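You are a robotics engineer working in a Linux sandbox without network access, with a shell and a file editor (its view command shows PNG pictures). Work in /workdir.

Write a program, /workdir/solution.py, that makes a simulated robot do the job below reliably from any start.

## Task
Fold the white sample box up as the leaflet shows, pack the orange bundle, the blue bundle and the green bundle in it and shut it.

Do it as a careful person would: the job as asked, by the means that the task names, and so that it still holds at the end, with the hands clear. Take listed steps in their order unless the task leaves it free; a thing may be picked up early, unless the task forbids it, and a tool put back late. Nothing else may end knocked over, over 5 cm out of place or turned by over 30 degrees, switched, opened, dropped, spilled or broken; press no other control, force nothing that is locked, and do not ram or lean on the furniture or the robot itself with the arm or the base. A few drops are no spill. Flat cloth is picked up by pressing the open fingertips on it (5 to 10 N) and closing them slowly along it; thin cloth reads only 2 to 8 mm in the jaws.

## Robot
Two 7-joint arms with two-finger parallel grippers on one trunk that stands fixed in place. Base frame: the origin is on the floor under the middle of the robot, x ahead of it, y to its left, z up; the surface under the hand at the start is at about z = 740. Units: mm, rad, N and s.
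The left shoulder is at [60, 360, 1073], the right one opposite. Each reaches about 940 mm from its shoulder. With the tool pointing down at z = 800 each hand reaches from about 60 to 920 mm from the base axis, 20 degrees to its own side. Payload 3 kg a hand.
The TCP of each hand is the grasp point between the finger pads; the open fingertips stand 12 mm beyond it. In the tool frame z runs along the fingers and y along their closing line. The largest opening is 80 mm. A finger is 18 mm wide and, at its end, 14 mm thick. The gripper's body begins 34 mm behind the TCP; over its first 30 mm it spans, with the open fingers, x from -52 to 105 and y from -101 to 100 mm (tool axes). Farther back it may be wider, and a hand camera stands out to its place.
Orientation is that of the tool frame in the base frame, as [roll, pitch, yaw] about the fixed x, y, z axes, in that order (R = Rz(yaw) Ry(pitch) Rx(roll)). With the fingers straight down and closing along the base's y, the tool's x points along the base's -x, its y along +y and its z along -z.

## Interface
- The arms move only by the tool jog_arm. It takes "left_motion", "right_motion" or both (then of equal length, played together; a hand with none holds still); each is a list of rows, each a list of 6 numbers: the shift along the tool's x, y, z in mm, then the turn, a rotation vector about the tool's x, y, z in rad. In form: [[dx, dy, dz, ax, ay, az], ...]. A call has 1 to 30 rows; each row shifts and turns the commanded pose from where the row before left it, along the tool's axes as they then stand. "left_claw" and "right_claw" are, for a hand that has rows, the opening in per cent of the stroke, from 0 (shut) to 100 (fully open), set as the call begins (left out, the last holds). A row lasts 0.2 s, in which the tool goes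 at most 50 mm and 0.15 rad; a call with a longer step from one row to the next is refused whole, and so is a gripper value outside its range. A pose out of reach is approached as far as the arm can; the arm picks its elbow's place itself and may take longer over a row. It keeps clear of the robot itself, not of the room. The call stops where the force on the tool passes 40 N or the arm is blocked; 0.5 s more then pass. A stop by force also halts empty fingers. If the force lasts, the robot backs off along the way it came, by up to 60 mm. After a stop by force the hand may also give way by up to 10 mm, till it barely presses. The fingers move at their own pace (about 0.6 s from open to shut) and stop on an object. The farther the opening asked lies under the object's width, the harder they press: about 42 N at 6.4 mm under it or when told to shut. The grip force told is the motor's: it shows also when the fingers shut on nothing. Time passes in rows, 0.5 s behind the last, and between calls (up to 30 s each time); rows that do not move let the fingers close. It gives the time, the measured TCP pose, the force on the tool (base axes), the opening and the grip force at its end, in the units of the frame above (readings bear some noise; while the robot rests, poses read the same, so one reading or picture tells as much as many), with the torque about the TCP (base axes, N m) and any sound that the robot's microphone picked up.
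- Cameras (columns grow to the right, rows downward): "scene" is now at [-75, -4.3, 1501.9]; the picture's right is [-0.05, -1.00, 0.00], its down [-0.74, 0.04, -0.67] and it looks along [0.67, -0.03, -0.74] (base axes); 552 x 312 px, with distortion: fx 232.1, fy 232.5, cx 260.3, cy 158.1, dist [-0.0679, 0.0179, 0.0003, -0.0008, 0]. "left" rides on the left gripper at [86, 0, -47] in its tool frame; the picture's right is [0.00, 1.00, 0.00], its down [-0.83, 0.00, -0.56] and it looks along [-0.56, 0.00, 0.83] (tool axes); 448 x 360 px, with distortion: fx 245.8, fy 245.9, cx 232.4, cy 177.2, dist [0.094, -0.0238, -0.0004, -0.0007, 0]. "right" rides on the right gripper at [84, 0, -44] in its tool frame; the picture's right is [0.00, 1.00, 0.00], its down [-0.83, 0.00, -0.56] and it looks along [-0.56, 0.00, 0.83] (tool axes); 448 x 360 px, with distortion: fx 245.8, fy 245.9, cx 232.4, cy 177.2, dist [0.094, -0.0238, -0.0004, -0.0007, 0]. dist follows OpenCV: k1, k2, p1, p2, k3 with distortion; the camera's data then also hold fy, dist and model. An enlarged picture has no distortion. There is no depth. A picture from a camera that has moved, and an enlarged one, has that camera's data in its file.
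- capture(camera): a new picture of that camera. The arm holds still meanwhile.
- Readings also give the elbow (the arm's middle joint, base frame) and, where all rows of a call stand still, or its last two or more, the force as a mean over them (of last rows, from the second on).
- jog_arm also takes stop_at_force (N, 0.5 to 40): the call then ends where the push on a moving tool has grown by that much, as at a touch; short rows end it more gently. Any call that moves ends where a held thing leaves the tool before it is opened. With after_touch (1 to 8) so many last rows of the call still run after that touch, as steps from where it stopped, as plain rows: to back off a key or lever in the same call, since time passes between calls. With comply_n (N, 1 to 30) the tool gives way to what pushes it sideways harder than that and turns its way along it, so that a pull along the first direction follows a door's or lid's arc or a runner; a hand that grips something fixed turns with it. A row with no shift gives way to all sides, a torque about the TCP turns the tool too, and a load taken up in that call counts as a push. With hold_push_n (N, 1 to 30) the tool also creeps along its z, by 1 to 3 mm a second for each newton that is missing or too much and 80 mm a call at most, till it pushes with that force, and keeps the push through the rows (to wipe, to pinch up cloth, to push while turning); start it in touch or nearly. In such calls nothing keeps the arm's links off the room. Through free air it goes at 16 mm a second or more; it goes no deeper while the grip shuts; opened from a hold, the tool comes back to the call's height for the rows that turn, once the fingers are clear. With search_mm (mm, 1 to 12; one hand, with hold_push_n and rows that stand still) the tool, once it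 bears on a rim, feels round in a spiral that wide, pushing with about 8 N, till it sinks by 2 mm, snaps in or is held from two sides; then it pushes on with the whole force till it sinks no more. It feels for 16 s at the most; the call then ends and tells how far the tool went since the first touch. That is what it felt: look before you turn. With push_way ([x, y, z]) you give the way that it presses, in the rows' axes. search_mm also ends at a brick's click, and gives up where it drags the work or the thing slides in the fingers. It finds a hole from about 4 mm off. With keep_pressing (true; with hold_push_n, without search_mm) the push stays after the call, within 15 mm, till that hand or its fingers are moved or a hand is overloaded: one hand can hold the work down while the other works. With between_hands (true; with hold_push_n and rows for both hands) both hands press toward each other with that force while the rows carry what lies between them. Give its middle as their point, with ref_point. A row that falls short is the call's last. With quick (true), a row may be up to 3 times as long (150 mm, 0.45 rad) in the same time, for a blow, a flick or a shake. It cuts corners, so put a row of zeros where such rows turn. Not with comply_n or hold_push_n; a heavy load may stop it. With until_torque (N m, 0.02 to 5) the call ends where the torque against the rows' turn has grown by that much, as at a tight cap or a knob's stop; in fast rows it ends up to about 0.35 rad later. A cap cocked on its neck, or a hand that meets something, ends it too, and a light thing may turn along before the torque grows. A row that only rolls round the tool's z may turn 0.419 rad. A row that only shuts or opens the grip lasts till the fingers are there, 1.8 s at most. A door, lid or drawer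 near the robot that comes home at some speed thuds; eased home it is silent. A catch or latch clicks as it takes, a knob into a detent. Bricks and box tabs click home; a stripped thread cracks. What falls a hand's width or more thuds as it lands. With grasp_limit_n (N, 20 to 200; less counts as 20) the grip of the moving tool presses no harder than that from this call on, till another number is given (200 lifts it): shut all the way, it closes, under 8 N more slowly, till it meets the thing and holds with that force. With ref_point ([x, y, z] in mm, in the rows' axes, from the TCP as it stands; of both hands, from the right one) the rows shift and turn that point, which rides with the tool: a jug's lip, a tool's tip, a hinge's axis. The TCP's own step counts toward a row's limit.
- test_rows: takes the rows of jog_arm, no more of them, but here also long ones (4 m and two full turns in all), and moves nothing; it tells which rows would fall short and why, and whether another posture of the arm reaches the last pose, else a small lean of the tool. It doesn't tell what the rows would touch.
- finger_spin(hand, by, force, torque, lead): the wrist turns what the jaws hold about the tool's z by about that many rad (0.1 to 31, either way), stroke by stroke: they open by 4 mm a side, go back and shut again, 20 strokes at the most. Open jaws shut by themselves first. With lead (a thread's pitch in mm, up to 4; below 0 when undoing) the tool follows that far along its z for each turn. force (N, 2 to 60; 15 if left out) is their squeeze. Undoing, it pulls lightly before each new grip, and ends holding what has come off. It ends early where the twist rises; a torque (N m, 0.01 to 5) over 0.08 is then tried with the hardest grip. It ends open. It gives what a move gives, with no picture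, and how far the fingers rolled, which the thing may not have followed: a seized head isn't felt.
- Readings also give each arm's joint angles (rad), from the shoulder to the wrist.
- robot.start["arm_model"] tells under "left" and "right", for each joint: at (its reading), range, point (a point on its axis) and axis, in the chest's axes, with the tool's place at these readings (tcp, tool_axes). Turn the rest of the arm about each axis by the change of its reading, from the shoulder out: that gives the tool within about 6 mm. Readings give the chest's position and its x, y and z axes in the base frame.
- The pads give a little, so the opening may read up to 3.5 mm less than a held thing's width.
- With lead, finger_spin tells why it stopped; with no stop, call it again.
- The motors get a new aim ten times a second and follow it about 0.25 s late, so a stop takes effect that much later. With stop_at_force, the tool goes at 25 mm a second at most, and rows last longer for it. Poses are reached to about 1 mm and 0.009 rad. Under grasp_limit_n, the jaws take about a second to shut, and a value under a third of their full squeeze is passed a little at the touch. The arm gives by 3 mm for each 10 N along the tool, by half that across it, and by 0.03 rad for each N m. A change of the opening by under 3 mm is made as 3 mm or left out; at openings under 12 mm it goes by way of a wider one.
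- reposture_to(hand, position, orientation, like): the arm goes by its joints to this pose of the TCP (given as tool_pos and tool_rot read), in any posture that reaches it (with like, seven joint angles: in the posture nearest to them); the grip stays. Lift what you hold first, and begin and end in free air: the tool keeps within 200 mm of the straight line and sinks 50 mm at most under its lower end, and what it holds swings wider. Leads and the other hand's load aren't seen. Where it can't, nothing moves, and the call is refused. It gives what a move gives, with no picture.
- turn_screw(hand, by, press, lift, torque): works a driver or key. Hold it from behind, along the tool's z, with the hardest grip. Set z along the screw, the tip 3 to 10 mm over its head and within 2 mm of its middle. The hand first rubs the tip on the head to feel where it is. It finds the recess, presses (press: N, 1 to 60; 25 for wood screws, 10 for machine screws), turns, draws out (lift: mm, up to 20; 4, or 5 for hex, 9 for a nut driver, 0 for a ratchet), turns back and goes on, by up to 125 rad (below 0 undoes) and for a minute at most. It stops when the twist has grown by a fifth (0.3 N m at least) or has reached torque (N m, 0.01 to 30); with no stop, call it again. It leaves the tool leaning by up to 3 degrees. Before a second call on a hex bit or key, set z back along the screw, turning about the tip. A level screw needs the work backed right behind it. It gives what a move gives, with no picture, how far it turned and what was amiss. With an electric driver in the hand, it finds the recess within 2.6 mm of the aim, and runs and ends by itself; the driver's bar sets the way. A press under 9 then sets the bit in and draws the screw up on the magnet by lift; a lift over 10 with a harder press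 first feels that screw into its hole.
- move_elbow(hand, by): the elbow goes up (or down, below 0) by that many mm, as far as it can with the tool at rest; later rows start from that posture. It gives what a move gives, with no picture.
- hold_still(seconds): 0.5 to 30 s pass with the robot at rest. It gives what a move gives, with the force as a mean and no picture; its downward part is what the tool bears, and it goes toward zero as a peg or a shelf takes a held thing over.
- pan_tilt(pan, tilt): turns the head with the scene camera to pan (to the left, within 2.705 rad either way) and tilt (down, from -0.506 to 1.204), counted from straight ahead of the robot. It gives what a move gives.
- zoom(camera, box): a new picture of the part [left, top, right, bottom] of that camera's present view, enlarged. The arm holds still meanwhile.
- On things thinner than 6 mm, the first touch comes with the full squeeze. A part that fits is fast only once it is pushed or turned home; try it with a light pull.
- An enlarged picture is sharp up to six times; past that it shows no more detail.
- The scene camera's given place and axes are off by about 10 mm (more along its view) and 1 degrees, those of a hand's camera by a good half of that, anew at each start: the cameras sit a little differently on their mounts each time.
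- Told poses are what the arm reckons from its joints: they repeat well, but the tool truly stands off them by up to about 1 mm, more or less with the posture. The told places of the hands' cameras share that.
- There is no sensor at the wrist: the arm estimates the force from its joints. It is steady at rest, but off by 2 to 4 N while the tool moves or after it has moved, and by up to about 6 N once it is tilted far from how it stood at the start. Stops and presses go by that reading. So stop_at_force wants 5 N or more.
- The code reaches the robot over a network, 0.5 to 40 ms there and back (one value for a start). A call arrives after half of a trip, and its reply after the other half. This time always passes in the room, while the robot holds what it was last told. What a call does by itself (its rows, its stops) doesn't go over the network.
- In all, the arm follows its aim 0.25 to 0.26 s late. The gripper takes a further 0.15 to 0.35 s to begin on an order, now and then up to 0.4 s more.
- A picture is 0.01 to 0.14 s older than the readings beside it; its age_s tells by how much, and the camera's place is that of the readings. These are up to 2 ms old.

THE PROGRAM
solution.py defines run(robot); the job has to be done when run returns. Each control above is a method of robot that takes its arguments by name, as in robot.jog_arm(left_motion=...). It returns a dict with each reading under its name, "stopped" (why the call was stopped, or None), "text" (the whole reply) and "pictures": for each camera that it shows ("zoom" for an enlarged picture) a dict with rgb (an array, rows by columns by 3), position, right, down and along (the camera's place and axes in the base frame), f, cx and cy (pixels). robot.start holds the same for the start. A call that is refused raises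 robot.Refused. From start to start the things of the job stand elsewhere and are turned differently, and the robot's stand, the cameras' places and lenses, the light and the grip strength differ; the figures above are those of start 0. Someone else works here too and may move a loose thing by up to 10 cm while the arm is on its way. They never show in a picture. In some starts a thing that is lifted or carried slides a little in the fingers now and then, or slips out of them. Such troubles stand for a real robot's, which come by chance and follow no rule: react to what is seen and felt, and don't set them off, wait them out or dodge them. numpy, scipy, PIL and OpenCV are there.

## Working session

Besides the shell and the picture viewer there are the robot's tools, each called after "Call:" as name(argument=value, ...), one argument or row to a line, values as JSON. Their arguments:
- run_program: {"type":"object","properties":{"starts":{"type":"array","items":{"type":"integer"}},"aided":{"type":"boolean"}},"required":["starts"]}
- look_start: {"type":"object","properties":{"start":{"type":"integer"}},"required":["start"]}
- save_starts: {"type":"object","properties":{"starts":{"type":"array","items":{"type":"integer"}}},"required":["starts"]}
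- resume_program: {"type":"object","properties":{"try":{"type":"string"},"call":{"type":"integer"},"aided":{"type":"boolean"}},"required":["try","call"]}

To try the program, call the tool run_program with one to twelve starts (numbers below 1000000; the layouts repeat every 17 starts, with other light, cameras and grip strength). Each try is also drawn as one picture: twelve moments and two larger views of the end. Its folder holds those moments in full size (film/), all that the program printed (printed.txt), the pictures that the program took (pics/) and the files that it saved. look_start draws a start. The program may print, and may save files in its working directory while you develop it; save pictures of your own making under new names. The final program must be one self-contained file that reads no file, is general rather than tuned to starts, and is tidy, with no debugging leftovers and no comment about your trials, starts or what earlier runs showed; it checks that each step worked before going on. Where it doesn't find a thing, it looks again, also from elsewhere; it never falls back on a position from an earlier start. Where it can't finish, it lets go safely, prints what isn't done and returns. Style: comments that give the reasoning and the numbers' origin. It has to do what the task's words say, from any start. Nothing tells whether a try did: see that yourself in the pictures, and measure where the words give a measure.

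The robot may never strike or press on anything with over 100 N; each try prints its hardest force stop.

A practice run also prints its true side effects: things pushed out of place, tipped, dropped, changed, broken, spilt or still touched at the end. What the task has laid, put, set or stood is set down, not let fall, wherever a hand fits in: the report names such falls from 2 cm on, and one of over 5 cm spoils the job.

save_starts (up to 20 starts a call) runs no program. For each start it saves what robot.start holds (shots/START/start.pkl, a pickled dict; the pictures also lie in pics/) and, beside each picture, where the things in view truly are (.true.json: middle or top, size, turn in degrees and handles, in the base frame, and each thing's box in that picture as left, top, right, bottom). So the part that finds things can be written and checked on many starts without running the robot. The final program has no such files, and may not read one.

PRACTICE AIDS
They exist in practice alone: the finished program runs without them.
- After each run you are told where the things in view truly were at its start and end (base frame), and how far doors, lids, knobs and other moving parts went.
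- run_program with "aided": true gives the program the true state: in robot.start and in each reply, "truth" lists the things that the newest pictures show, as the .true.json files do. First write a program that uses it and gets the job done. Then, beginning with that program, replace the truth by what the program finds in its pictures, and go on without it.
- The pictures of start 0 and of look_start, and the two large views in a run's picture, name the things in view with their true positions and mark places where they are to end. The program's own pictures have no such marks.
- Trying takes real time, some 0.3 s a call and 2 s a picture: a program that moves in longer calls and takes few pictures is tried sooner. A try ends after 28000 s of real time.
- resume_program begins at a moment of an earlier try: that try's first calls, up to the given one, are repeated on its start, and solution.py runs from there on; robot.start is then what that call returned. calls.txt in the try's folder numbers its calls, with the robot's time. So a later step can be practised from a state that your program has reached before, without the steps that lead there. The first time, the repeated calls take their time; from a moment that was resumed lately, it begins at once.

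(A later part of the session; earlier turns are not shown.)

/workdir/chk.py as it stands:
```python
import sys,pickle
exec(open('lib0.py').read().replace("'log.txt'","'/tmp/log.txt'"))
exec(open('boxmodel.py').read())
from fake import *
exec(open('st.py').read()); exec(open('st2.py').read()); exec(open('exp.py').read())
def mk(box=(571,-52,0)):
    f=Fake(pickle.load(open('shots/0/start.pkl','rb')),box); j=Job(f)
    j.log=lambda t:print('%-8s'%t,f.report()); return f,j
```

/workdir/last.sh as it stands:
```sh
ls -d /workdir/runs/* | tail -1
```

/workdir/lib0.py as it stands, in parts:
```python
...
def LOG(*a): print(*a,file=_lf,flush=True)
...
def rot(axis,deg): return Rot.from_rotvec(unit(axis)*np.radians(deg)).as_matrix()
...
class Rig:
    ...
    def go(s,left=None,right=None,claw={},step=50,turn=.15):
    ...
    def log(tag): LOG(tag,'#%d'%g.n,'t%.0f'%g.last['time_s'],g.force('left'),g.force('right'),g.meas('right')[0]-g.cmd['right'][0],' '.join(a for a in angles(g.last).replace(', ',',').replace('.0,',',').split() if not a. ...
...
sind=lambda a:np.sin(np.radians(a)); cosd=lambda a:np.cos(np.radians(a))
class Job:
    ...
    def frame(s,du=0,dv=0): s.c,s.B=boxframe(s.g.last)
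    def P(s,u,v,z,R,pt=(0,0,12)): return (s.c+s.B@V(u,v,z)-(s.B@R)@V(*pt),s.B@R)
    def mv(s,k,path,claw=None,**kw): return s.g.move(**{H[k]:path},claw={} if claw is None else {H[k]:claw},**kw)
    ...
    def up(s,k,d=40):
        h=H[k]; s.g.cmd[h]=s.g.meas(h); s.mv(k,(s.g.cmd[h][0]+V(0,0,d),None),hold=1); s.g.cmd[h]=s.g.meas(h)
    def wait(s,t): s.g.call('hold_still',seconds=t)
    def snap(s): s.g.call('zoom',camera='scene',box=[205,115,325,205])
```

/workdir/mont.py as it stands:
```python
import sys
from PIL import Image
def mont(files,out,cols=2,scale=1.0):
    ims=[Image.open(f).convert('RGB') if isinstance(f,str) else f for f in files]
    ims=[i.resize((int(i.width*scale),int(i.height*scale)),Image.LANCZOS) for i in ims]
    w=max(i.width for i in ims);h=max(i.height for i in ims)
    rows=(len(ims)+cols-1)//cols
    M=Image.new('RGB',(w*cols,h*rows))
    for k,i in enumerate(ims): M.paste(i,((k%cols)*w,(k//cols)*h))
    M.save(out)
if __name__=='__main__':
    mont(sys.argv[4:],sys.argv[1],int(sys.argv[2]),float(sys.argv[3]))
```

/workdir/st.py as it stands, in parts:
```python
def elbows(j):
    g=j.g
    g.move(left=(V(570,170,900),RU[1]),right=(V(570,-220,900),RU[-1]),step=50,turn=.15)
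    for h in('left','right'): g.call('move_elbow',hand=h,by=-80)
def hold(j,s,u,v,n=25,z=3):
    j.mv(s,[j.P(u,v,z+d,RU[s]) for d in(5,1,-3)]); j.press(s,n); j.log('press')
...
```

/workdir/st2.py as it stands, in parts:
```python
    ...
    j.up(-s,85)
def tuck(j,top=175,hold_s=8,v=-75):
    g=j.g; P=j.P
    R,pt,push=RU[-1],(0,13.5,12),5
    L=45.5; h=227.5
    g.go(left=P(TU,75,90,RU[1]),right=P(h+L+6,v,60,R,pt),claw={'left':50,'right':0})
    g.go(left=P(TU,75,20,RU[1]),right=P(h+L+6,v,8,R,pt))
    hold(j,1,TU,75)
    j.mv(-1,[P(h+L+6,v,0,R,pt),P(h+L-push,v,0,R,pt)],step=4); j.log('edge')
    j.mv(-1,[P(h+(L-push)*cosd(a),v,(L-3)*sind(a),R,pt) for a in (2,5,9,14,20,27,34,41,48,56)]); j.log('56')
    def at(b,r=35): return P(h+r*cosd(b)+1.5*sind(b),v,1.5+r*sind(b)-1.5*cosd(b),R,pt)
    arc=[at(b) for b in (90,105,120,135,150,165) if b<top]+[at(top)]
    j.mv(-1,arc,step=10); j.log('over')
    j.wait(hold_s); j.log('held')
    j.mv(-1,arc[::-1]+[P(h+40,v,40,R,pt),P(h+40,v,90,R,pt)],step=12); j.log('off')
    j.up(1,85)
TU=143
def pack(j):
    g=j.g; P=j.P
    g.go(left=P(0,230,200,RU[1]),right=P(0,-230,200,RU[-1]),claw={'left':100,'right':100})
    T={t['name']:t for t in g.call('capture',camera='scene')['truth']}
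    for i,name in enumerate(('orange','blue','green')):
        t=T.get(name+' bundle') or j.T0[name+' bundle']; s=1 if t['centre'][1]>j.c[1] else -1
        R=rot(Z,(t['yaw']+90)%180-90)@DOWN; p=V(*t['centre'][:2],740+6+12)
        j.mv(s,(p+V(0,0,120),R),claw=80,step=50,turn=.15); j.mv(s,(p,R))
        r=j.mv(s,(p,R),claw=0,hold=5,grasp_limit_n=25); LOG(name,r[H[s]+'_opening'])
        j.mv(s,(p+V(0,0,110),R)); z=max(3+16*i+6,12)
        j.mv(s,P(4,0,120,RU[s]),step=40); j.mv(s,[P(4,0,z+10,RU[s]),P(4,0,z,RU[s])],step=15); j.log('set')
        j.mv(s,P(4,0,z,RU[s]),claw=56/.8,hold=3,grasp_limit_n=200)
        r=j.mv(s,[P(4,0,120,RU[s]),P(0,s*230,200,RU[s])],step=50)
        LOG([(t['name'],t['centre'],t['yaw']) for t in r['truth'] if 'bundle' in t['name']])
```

Call:
resume_program(
  try="028_start0",
  call=97,
  aided=true,
)

```text
start 0: the program ran to its end; ended at 357 s after 64 calls; force stops 0; side effects: none; picture: runs/030_start0/film.png
truly, at the start (base frame, mm): white sample box middle [571.0, -52.0, 741.0], turned -90.0 degrees; orange bundle middle [721.0, 168.0, 748.0], turned 3.0 degrees; white sample box inside top [573.0, -52.0, 743.0], turned -90.0 degrees; blue bundle middle [612.0, -315.0, 748.0], turned 14.0 degrees; green bundle middle [671.0, 251.0, 748.0], turned 5.0 degrees; black thumb nut middle [650.0, 358.0, 747.0], turned -90.0 degrees; white sample box right front ear middle [484.0, -205.0, 741.0], turned to -0.0 degrees (shut 90.0, open 0.0); black thumb nut middle [720.0, 358.0, 747.0], turned -90.0 degrees; white sample box right side middle [571.0, -205.0, 741.0], turned to 0.0 degrees (shut 90.0, open 0.0); clamp bar middle [720.0, 415.0, 744.0], turned 0.0 degrees; scrap tray middle [540.0, 460.0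, 752.0], turned -90.0 degrees; black thumb nut middle [790.0, 358.0, 747.0], turned -90.0 degrees; wire staple middle [600.0, -405.0, 757.0], turned -90.0 degrees; white sample box right back ear middle [659.0, -205.0, 741.0], turned to 0.0 degrees (shut 90.0, open 0.0); white sample box front wall middle [483.0, -52.0, 741.0], turned to -0.0 degrees (shut 90.0, open 0.0); wire staple middle [645.0, -405.0, 757.0], turned -90.0 degrees
truly, at the end (base frame, mm): white sample box middle [498.0, -52.0, 741.0], turned -91.0 degrees; orange bundle middle [504.0, -50.0, 751.0], turned -91.0 degrees; white sample box inside top [500.0, -52.0, 743.0], turned -91.0 degrees; blue bundle middle [501.0, -52.0, 767.0], turned 88.0 degrees; green bundle middle [503.0, 22.0, 796.0], turned -90.0 degrees; white sample box right side middle [496.0, -178.0, 768.0], turned to 90.3 degrees (shut 90.0, open 0.0); white sample box left side middle [500.0, 74.0, 768.0], turned to 91.4 degrees (shut 90.0, open 0.0); white sample box right back ear middle [557.0, -150.0, 768.0], turned to 85.6 degrees (shut 90.0, open 0.0); white sample box left back ear middle [560.0, 44.0, 767.0], turned to 84.9 degrees (shut 90.0, open 0.0); wire staple middle [600.0, -405.0, 757.0], turned -90.0 degrees; wire staple middle [645.0, -405.0, 757.0], turned -90.0 degrees; white sample box left lid wing middle [674.0, 66.0, 761.0], turned to 96.3 degrees (shut 90.0, open 0.0); white sample box right lid wing middle [670.0, -174.0, 761.0], turned to 95.3 degrees (shut 90.0, open 0.0); white sample box wall top middle [439.0, -51.0, 795.0], turned to 83.7 degrees (shut 90.0, open 0.0); white sample box inner wall middle [443.0, -51.0, 769.0], turned to 95.5 degrees (shut 90.0, open 0.0); white sample box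 front wall middle [436.0, -51.0, 768.0], turned to 89.5 degrees (shut 90.0, open 0.0)
truly, parts that move: white sample box right front ear turns from 90 (shut) to 0 (open) degrees: -0 at the start, -0 to -0 on the way, -0 at the end; white sample box right side turns from 90 (shut) to 0 (open) degrees: 0 at the start, 0 to 90.3 on the way, 90.3 at the end; white sample box right back ear turns from 90 (shut) to 0 (open) degrees: 0 at the start, 0 to 85.6 on the way, 85.6 at the end; white sample box front wall turns from 90 (shut) to 0 (open) degrees: -0 at the start, -0 to 89.6 on the way, 89.5 at the end; white sample box wall top turns from 90 (shut) to 0 (open) degrees: 84.5 at the start, 83.7 to 84.5 on the way, 83.7 at the end; white sample box inner wall turns from 90 (shut) to 0 (open) degrees: 94.7 at the start, 94.7 to 96.1 on the way, 95.5 at the end; white sample box back wall turns from 90 (shut) to 0 (open) degrees: -0 at the start, -0 to 0.9 on the way, 0 at the end; white sample box left back ear turns from 90 (shut) to 0 (open) degrees: 86.1 at the start, 84.9 to 86.1 on the way, 84.9 at the end
```

```bash
cd /workdir && d=$(sh last.sh); cat $d/log.txt | sed -E 's/ (FW|IW|WT|LF|RF)=[0-9.]+//g' | cut -c1-210;  python3 mont.py v/a.png 2 1 $(ls $d/pics/*zoom.png | tail -2)
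```

```text
pinch #3 t219 [ 0.  -1.3  1.1] [-0.6  0.2  0.3] [-0.4  0.5  0.7] LB=86.0 LS=90.6 RB=85.6 RS=90.3 box=([578,-52,742.0],-90,0)
dragged #4 t221 [-1.   0.1  0.4] [-0.6  0.6  0.2] [-0.4  0.5  0.7] LB=86.0 LS=90.6 RB=85.6 RS=90.3 box=([498,-53,742.0],-90,0)
press #10 t230 [-7.3  5.1 25.5] [-0.8  1.  -0.1] [-0.9  0.4  1.7] LB=86.0 LS=90.6 LW=0.1 RB=85.6 RS=90.3 RW=0.1 box=([498,-53,742.0],-90,0)
edge #11 t232 [-8.3  6.8 25.9] [ -1.4 -11.7  -0.6] [-0.3 -6.5  1.1] LB=86.0 LS=90.6 LW=0.1 RB=85.6 RS=90.3 box=([499,-53,742.0],-90,0)
56 #12 t234 [-7.4  6.8 25.4] [ -4.5 -11.5   9.6] [-0.2 -5.1  5. ] LB=86.0 LS=90.6 LW=0.1 RB=85.6 RS=90.3 RW=51.8 box=([499,-53,742.0],-90,0)
over #13 t236 [-8.1  6.7 25.8] [-2.   0.3  3.8] [-0.6  1.3  2.9] LB=86.0 LS=90.6 LW=0.1 RB=85.6 RS=90.3 RW=159.7 TK=0.1 box=([499,-53,742.0],-90,0)
held #14 t244 [-7.9  6.7 25.8] [-1.6  0.4  3.4] [-0.6  1.3  2.7] LB=86.0 LS=90.6 LW=0.1 RB=85.6 RS=90.3 RW=160.2 TK=0.1 box=([499,-53,742.0],-90,0)
off #15 t248 [-7.3  6.4 24.8] [-1.   1.6 -0.1] [-0.7  0.3  1.6] LB=86.0 LS=90.6 LW=0.1 RB=85.6 RS=90.3 RW=95.3 TK=0.1 box=([499,-53,742.0],-90,0)
press #20 t255 [-2.6  0.7  2.9] [-8.8 -4.1 25.7] [-0.3  0.1  3.2] LB=86.0 LS=90.6 LW=0.1 RB=85.6 RS=90.3 RW=95.3 TK=0.1 box=([499,-53,742.0],-90,0)
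edge #21 t257 [-3.  13.7  5.3] [-6.9 -3.6 23.3] [ 0.1 -0.2  3.2] LB=86.0 LS=90.6 RB=85.6 RS=90.3 RW=95.3 TK=0.1 box=([500,-53,742.0],-90,0)
56 #22 t259 [-1.5 11.8 10.9] [-9.4 -6.2 25.8] [ 0.3 -0.6  3.3] LB=86.0 LS=90.6 LW=50.8 RB=85.6 RS=90.3 RW=95.3 TK=0.1 box=([500,-53,742.0],-90,0)
over #23 t261 [0.3 0.2 4.3] [-9.7 -5.3 26.1] [ 0.3 -0.6  3.3] LB=86.0 LS=90.6 LW=161.4 RB=85.6 RS=90.3 RW=95.3 TK=0.1 box=([500,-53,742.0],-90,0)
held #24 t270 [0.3 0.1 4.1] [-9.3 -5.6 26.1] [ 0.4 -0.5  3.3] LB=86.0 LS=90.6 LW=161.9 RB=85.6 RS=90.3 RW=95.3 TK=0.1 box=([500,-53,742.0],-90,0)
off #25 t273 [-1.9  0.4  0.4] [-9.1 -5.5 25.8] [ 0.5 -0.4  3.3] LB=86.0 LS=90.6 LW=96.3 RB=85.6 RS=90.3 RW=95.3 TK=0.1 box=([500,-53,742.0],-90,0)
press #30 t281 [-7.   4.2 25.4] [-0.5 -0.9  0.5] [-0.3 -0.1  0.9] BW=0.8 LB=85.2 LS=91.5 LW=96.3 RB=85.6 RW=95.3 TK=0.1 box=([500,-53,742.0],-90,1)
edge #31 t282 [-7.6  3.2 24.6] [7.2 0.7 0.8] [ 1.6 -1.6  1.2] BW=0.8 LB=85.0 LS=91.5 LW=96.3 RB=85.6 RW=95.3 TK=0.4 box=([499,-52,742.0],-91,1)
56 #32 t285 [-7.6  2.4 24.8] [ 0.3  1.2 -0.2] [-0.4 -0.6  0.5] BW=0.9 LB=85.0 LS=91.5 LW=96.3 RB=85.6 RW=95.3 TK=4.5 box=([498,-52,742.0],-91,1)
over #33 t287 [-7.5  2.5 24.8] [-0.9  1.7  1.1] [-0.5 -0.5 -0. ] BW=0.9 LB=85.0 LS=91.5 LW=96.3 RB=85.6 RS=90.3 RW=95.3 TK=4.5 box=([498,-52,742.0],-91,1)
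held #34 t296 [-7.   2.2 24.4] [-0.8  1.5  1.2] [-0.4 -0.6  0.3] BW=0.9 LB=85.0 LS=91.5 LW=96.3 RB=85.6 RS=90.3 RW=95.3 TK=4.5 box=([498,-52,742.0],-91,1)
off #35 t299 [-6.6  1.9 23.9] [-1.   0.5 -0.3] [-0.3  0.1  0.3] BW=0.8 LB=84.9 LS=91.5 LW=96.3 RB=85.6 RW=95.3 TK=4.5 box=([498,-52,742.0],-91,1)
orange 43.5
set #45 t318 [-1.2  1.1  0.8] [-1.4  0.5  0. ] [0.3 0.2 1. ] LB=84.9 LS=91.5 LW=96.3 RB=85.6 RS=90.3 RW=95.3 box=([498,-52,742.0],-91,0)
[('orange bundle', [504.0, -50.0, 751.0], -91.0), ('blue bundle', [612.0, -315.0, 748.0], 14.0), ('green bundle', [671.0, 251.0, 748.0], 5.0)]
blue 43.5
set #53 t335 [-1.9  0.8  1.3] [-1.2  2.3  1.6] [-0.7 -0.3  0.5] LB=84.9 LS=91.5 LW=96.3 RB=85.6 RS=90.3 RW=95.3 box=([498,-52,741.0],-91,0)
[('orange bundle', [504.0, -50.0, 751.0], -91.0), ('blue bundle', [501.0, -52.0, 767.0], 88.0), ('green bundle', [671.0, 251.0, 748.0], 5.0)]
green 43.7
set #61 t352 [-2.5  1.9  8.8] [-1.   0.4  0.5] [0.1 0.4 0.7] LB=84.9 LS=91.4 LW=96.3 RB=85.6 RS=90.3 RW=95.3 box=([498,-52,741.0],-91,0)
[('orange bundle', [504.0, -50.0, 751.0], -91.0), ('blue bundle', [501.0, -52.0, 767.0], 88.0), ('green bundle', [503.0, 22.0, 796.0], -90.0)]
```

View /workdir/v/a.png

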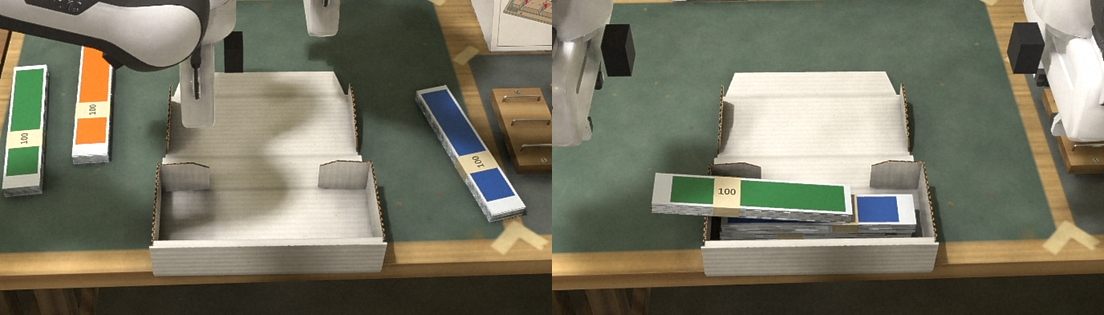

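```bash
cd /workdir
sed -n 120,126p runs/030_start0/calls.txt
python3 - <<'EOF'
s=open('st2.py').read()
a=s.index('def tuck'); b=s.index('def pack')
s=s[:a]+'''def tuck(j,top=175,hold_s=8,v=-60):
    g=j.g; P=j.P
    R,pt=RU[-1],(0,13.5,12)
    L=45.5; h=227.5
    g.go(left=P(157,35,90,RU[1]),right=P(h+L+6,v,60,R,pt),claw={'left':100,'right':0})
    g.go(left=P(157,35,20,RU[1]),right=P(h+L+6,v,8,R,pt))
    hold(j,1,157,35,30)
    j.mv(-1,[P(h+L+6,v,0,R,pt),P(h+L-2,v,0,R,pt)],step=4); j.log('edge')
    j.mv(-1,P(h+L-5,v,0,R,pt),step=4); j.log('edge')
    push=8
    j.mv(-1,P(h+L-push,v,0,R,pt),step=4); j.log('edge')
    for aa in((2,5),(9,14),(20,27),(34,41),(48,56)):
        j.mv(-1,[P(h+L*cosd(a)-push*max(0,1-a/80),v,(L-3)*sind(a),R,pt) for a in aa]); j.log('a%d'%aa[1])
    def at(b,r=35): return P(h+r*cosd(b)+1.5*sind(b),v,1.5+r*sind(b)-1.5*cosd(b),R,pt)
    j.mv(-1,P(h+14,v,35,R,pt),step=10); j.log('70'); j.wait(3)
    j.mv(-1,[P(h+45,v,20,R,pt)],step=10); j.log('back')
    j.up(1,25); j.mv(1,P(120,35,20,RU[1])); hold(j,1,120,35,30)
    v=-90
    j.mv(-1,[P(h+45,v,20,R,pt),P(h+20,v,30,R,pt)],step=10)
    arc=[at(b) for b in (90,105,120,135,150,165) if b<top]+[at(top)]
    j.mv(-1,arc,step=10); j.log('over')
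    j.wait(hold_s); j.log('held')
    j.mv(-1,arc[::-1]+[P(h+30,v,40,R,pt),P(h+30,v,70,R,pt)],step=12); j.log('off')
    j.up(1,85)
'''+s[b:]
open('st2.py','w').write(s)
EOF
cat > exp.py <<'EOF'
def run(robot):
    j=Job(robot); g=j.g
    j.T0={'orange bundle':dict(centre=[721,168],yaw=3),'green bundle':dict(centre=[671,251],yaw=5),'blue bundle':dict(centre=[612,-315],yaw=14)}
    j.frame(); tuck(j); j.snap()
    j.frame(); pack(j); j.snap()
EOF
cat lib0.py st.py st2.py exp.py > solution.py
python3 - <<'EOF'
exec(open('chk.py').read()); LOG=lambda *a:0
f,j=mk((500,-53,0)); elbows(j); j.log('e')
tuck(j)
EOF
```

```text
120 261.3 s jog_arm
121 269.9 s hold_still
122 273.0 s jog_arm
123 274.4 s jog_arm
124 277.2 s jog_arm
125 278.1 s jog_arm
126 279.3 s jog_arm
e        arms 210 bulge/bulge | short 0 0 | low 191 rbody | q4min 2.14 | lim 0.55 r4 | xmax 685 | box 0 -
press    arms  -7 l6/bulge | short 0 0 | low 43 lbody | q4min 0.95 | lim 0.33 r2 | xmax 900 | box 0 -
edge     arms  -8 l6/bulge | short 0 0 | low 43 rbody | q4min 0.94 | lim 0.31 r2 | xmax 900 | box 0 -
edge     arms  -4 l6/bulge | short 0 0 | low 43 rbody | q4min 1.04 | lim 0.35 r2 | xmax 889 | box 0 -
edge     arms  -3 l6/bulge | short 0 0 | low 43 rbody | q4min 1.06 | lim 0.35 r2 | xmax 886 | box 0 -
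a5       arms  -3 l6/bulge | short 0 0 | low 43 lbody | q4min 1.06 | lim 0.36 r2 | xmax 887 | box 0 -
a14      arms  -3 l6/bulge | short 0 0 | low 43 lbody | q4min 1.07 | lim 0.37 r2 | xmax 887 | box 0 -
a27      arms  -1 l6/bulge | short 0 0 | low 43 lbody | q4min 1.09 | lim 0.38 r2 | xmax 886 | box 0 -
a41      arms   2 l6/bulge | short 0 0 | low 43 lbody | q4min 1.13 | lim 0.41 r2 | xmax 882 | box 0 -
a56      arms   4 l6/bulge | short 0 0 | low 43 lbody | q4min 1.18 | lim 0.43 r2 | xmax 876 | box 0 -
70       arms  10 l6/bulge | short 0 0 | low 43 lbody | q4min 1.26 | lim 0.47 r2 | xmax 863 | box 0 -
back     arms  -3 l6/bulge | short 0 0 | low 43 lbody | q4min 1.03 | lim 0.37 r2 | xmax 894 | box 0 -
press    arms  -5 l6/bulge | short 0 0 | low 43 lbody | q4min 1.03 | lim 0.37 r2 | xmax 894 | box 0 -
over     arms  17 l6/bulge | short 0 0 | low 43 lbody | q4min 1.06 | lim 0.38 r2 | xmax 894 | box 0 -
held     arms 1000000000  | short 0 0 | low 1000000000  | q4min 9.00 | lim 9.00  | xmax 0 | box 0 -
off      arms  34 l6/bulge | short 0 0 | low 43 lbody | q4min 1.23 | lim 0.47 r2 | xmax 879 | box 0 -
```

```bash
cd /workdir && python3 - <<'EOF'
s=open('st2.py').read()
s=s.replace("    R,pt=RU[-1],(0,13.5,12)\n    L=45.5","    R,pt=rot(X,15)@RU[-1],(6,13.5,12)\n    L=45.5")
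open('st2.py','w').write(s)
EOF
cat lib0.py st.py st2.py exp.py > solution.py
python3 - <<'EOF'
exec(open('chk.py').read()); LOG=lambda *a:0
f,j=mk((500,-53,0)); elbows(j); j.log('e')
tuck(j)
EOF
```

```text
e        arms 210 bulge/bulge | short 0 0 | low 191 rbody | q4min 2.14 | lim 0.55 r4 | xmax 685 | box 0 -
press    arms  34 l6/bulge | short 0 0 | low 36 rcam | q4min 1.08 | lim 0.29 r2 | xmax 900 | box 0 -
edge     arms  33 l6/bulge | short 0 0 | low 28 rcam | q4min 1.06 | lim 0.27 r2 | xmax 900 | box 0 -
edge     arms  36 l6/bulge | short 0 0 | low 28 rcam | q4min 1.15 | lim 0.30 r2 | xmax 889 | box 0 -
edge     arms  37 l6/bulge | short 0 0 | low 28 rcam | q4min 1.17 | lim 0.30 r2 | xmax 886 | box 0 -
a5       arms  37 l6/bulge | short 0 0 | low 29 rcam | q4min 1.17 | lim 0.31 r2 | xmax 887 | box 0 -
a14      arms  37 l6/bulge | short 0 0 | low 34 rcam | q4min 1.18 | lim 0.31 r2 | xmax 887 | box 0 -
a27      arms  37 black/body | short 0 0 | low 42 rcam | q4min 1.19 | lim 0.33 r2 | xmax 886 | box 0 -
a41      arms  36 black/body | short 0 0 | low 43 lbody | q4min 1.23 | lim 0.35 r2 | xmax 882 | box 0 -
a56      arms  33 nub/black | short 0 0 | low 43 lbody | q4min 1.27 | lim 0.38 r2 | xmax 876 | box 0 -
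70       arms  31 nub/black | short 0 0 | low 43 lbody | q4min 1.36 | lim 0.41 r2 | xmax 863 | box 0 -
back     arms  33 black/body | short 0 0 | low 43 lbody | q4min 1.14 | lim 0.32 r2 | xmax 894 | box 0 -
press    arms  36 l6/bulge | short 0 0 | low 43 lbody | q4min 1.14 | lim 0.32 r2 | xmax 894 | box 0 -
over     arms  54 l6/bulge | short 0 0 | low 34 rcam | q4min 1.16 | lim 0.33 r2 | xmax 894 | box 0 -
held     arms 1000000000  | short 0 0 | low 1000000000  | q4min 9.00 | lim 9.00  | xmax 0 | box 0 -
off      arms  61 black/body | short 0 0 | low 34 rcam | q4min 1.31 | lim 0.40 r2 | xmax 879 | box 0 -
```

Call:
resume_program(
  try="030_start0",
  call=123,
  aided=true,
)

```text
start 0: the program ran to its end; ended at 372 s after 52 calls; force stops 0; side effects: none; picture: runs/031_start0/film.png
truly, at the start (base frame, mm): white sample box middle [571.0, -52.0, 741.0], turned -90.0 degrees; orange bundle middle [721.0, 168.0, 748.0], turned 3.0 degrees; white sample box inside top [573.0, -52.0, 743.0], turned -90.0 degrees; blue bundle middle [612.0, -315.0, 748.0], turned 14.0 degrees; green bundle middle [671.0, 251.0, 748.0], turned 5.0 degrees; black thumb nut middle [650.0, 358.0, 747.0], turned -90.0 degrees; white sample box right front ear middle [484.0, -205.0, 741.0], turned to -0.0 degrees (shut 90.0, open 0.0); black thumb nut middle [720.0, 358.0, 747.0], turned -90.0 degrees; white sample box right side middle [571.0, -205.0, 741.0], turned to 0.0 degrees (shut 90.0, open 0.0); clamp bar middle [720.0, 415.0, 744.0], turned 0.0 degrees; scrap tray middle [540.0, 460.0, 752.0], turned -90.0 degrees; black thumb nut middle [790.0, 358.0, 747.0], turned -90.0 degrees; wire staple middle [600.0, -405.0, 757.0], turned -90.0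 degrees; white sample box right back ear middle [659.0, -205.0, 741.0], turned to 0.0 degrees (shut 90.0, open 0.0); white sample box front wall middle [483.0, -52.0, 741.0], turned to -0.0 degrees (shut 90.0, open 0.0); wire staple middle [645.0, -405.0, 757.0], turned -90.0 degrees
truly, at the end (base frame, mm): white sample box middle [499.0, -52.0, 741.0], turned -91.0 degrees; orange bundle middle [504.0, -53.0, 751.0], turned -91.0 degrees; white sample box inside top [501.0, -52.0, 743.0], turned -91.0 degrees; blue bundle middle [503.0, -52.0, 767.0], turned 89.0 degrees; green bundle middle [505.0, 19.0, 796.0], turned -91.0 degrees; white sample box right side middle [498.0, -179.0, 768.0], turned to 90.3 degrees (shut 90.0, open 0.0); white sample box left side middle [500.0, 74.0, 768.0], turned to 90.6 degrees (shut 90.0, open 0.0); white sample box left back ear middle [560.0, 44.0, 768.0], turned to 86.0 degrees (shut 90.0, open 0.0); white sample box right back ear middle [558.0, -150.0, 768.0], turned to 85.5 degrees (shut 90.0, open 0.0); wire staple middle [600.0, -405.0, 757.0], turned -90.0 degrees; wire staple middle [645.0, -405.0, 757.0], turned -90.0 degrees; white sample box left lid wing middle [675.0, 65.0, 761.0], turned to 96.3 degrees (shut 90.0, open 0.0); white sample box right lid wing middle [672.0, -175.0, 761.0], turned to 95.3 degrees (shut 90.0, open 0.0); white sample box wall top middle [440.0, -52.0, 795.0], turned to 83.7 degrees (shut 90.0, open 0.0); white sample box inner wall middle [444.0, -52.0, 769.0], turned to 95.5 degrees (shut 90.0, open 0.0); white sample box front wall middle [437.0, -52.0, 768.0], turned to 89.5 degrees (shut 90.0, open 0.0)
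truly, parts that move: white sample box right front ear turns from 90 (shut) to 0 (open) degrees: -0 at the start, -0 to -0 on the way, -0 at the end; white sample box right side turns from 90 (shut) to 0 (open) degrees: 0 at the start, 0 to 90.3 on the way, 90.3 at the end; white sample box right back ear turns from 90 (shut) to 0 (open) degrees: 0 at the start, 0 to 85.6 on the way, 85.5 at the end; white sample box front wall turns from 90 (shut) to 0 (open) degrees: -0 at the start, -0 to 89.6 on the way, 89.5 at the end; white sample box wall top turns from 90 (shut) to 0 (open) degrees: 84.5 at the start, 83.7 to 84.5 on the way, 83.7 at the end; white sample box inner wall turns from 90 (shut) to 0 (open) degrees: 94.7 at the start, 94.7 to 96.1 on the way, 95.5 at the end; white sample box back wall turns from 90 (shut) to 0 (open) degrees: -0 at the start, -0 to -0 on the way, 0 at the end; white sample box left back ear turns from 90 (shut) to 0 (open) degrees: 86.1 at the start, 86 to 86.1 on the way, 86 at the end
```

```bash
cd /workdir && d=$(sh last.sh); cat $d/log.txt | sed -E 's/ (FW|IW|WT|LF|RF)=[0-9.]+//g' | cut -c1-210;  python3 mont.py v/a.png 2 1 $(ls $d/pics/*zoom.png | tail -2)
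```

```text
press #4 t281 [-9.6  8.  31.4] [ 0.1  0.6 -0.3] [-0.8  0.7  1.2] LB=86.0 LS=90.6 LW=96.3 RB=85.6 RW=95.3 TK=0.1 box=([500,-53,742.0],-90,0)
edge #5 t282 [-9.8  7.9 31.6] [6.4 1.6 1.4] [ 1.2 -0.2  1.3] LB=86.0 LS=90.6 LW=96.3 RB=85.6 RW=95.3 TK=0.2 box=([500,-53,742.0],-90,0)
edge #6 t283 [-10.6   7.   31.3] [12.8  2.7 -0.4] [ 3.  -1.2  2.3] LB=86.0 LS=90.6 LW=96.3 RB=85.6 RW=95.3 TK=1.3 box=([500,-53,742.0],-90,0)
edge #7 t284 [-13.6   6.2  31.2] [15.9  1.9 -0.4] [ 4.1 -2.7  2.7] LB=86.0 LS=90.6 LW=96.3 RB=85.6 RW=95.3 TK=1.5 box=([499,-52,742.0],-91,0)
a5 #8 t284 [-13.2   6.2  30.8] [13.1  0.2 -1.8] [ 3.9 -2.6  1.6] LB=86.0 LS=90.6 LW=96.3 RB=85.6 RW=95.3 TK=4.8 box=([498,-52,742.0],-91,0)
a14 #9 t285 [-13.    6.2  30.4] [10.9 -1.1 -2.8] [ 2.9 -2.8  0.2] LB=86.0 LS=90.6 LW=96.3 RB=85.6 RW=95.3 TK=11.9 box=([498,-52,742.0],-91,0)
a27 #10 t286 [-13.2   6.5  30.7] [ 9.5 -0.2 -3.1] [ 2.8 -2.7 -0.2] LB=86.0 LS=90.6 LW=96.3 RB=85.6 RW=95.3 TK=23.4 box=([498,-52,742.0],-91,0)
a41 #11 t287 [-13.1   6.6  30.8] [ 8.7 -1.  -1.7] [ 2.1 -2.5  0.8] LB=86.0 LS=90.6 LW=96.3 RB=85.6 RW=95.3 TK=37.3 box=([498,-52,742.0],-91,0)
a56 #12 t288 [-12.8   6.1  30. ] [6.9 0.5 0.1] [ 1.6 -2.   1.7] LB=86.0 LS=90.6 LW=96.3 RB=85.6 RW=95.3 TK=51.1 box=([499,-52,742.0],-91,0)
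70 #13 t289 [-12.6   5.8  30.1] [9.9 0.5 5.6] [ 2.7 -2.   5.7] LB=86.0 LS=90.6 LW=96.3 RB=85.6 RW=95.3 TK=62.0 box=([499,-52,742.0],-91,0)
back #15 t295 [-11.    5.3  29.8] [-2.2  3.  -0.2] [ 1.1 -0.4  0.9] LB=86.0 LS=90.6 LW=96.3 RB=85.6 RW=95.3 TK=28.5 box=([499,-52,742.0],-91,0)
press #19 t299 [-7.8  8.2 31.7] [-2.2  3.6  0.2] [ 0.8 -0.3  0.3] LB=86.0 LS=90.6 LW=96.3 RB=85.6 RW=95.3 TK=28.5 box=([499,-52,741.0],-91,0)
over #21 t303 [-7.1  7.6 31.1] [-3.2  1.7  5.5] [0.  0.  2.2] LB=86.0 LS=90.6 LW=96.3 RB=85.6 RW=95.3 TK=171.4 box=([499,-52,741.0],-91,0)
held #22 t311 [-6.3  7.2 30.7] [-2.5  1.9  5. ] [ 0.2 -0.1  2. ] LB=86.0 LS=90.6 LW=96.3 RB=85.5 RW=95.3 TK=171.9 box=([499,-53,741.0],-91,0)
off #23 t314 [-6.4  7.3 30.6] [-1.2  1.7 -0.7] [ 0.6 -0.4 -0.2] LB=86.0 LS=90.6 LW=96.3 RB=85.5 RW=95.3 TK=102.7 box=([499,-53,741.0],-91,0)
orange 43.5
set #33 t334 [-2.   0.5  1.6] [-1.7  0.   0.1] [1.3 0.6 1. ] LB=86.0 LS=90.6 LW=96.3 RB=85.5 RS=90.3 RW=95.3 box=([499,-52,742.0],-91,0)
[('orange bundle', [504.0, -53.0, 751.0], -91.0), ('blue bundle', [612.0, -315.0, 748.0], 14.0), ('green bundle', [671.0, 251.0, 748.0], 5.0)]
blue 43.5
set #41 t351 [-1.7  0.1  1.1] [0.2 1.8 1.8] [ 0.2 -0.1  0.7] LB=86.0 LS=90.6 LW=96.3 RB=85.5 RS=90.3 RW=95.3 box=([499,-52,741.0],-91,0)
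[('orange bundle', [504.0, -53.0, 751.0], -91.0), ('blue bundle', [503.0, -52.0, 767.0], 89.0), ('green bundle', [671.0, 251.0, 748.0], 5.0)]
green 43.7
set #49 t368 [-1.4  1.1 10.8] [-0.6  1.8  0.3] [0.1 0.5 0.9] LB=86.0 LS=90.6 LW=96.3 RB=85.5 RS=90.3 RW=95.3 box=([499,-52,741.0],-91,0)
[('orange bundle', [504.0, -53.0, 751.0], -91.0), ('blue bundle', [503.0, -52.0, 767.0], 89.0), ('green bundle', [505.0, 19.0, 796.0], -91.0)]
```

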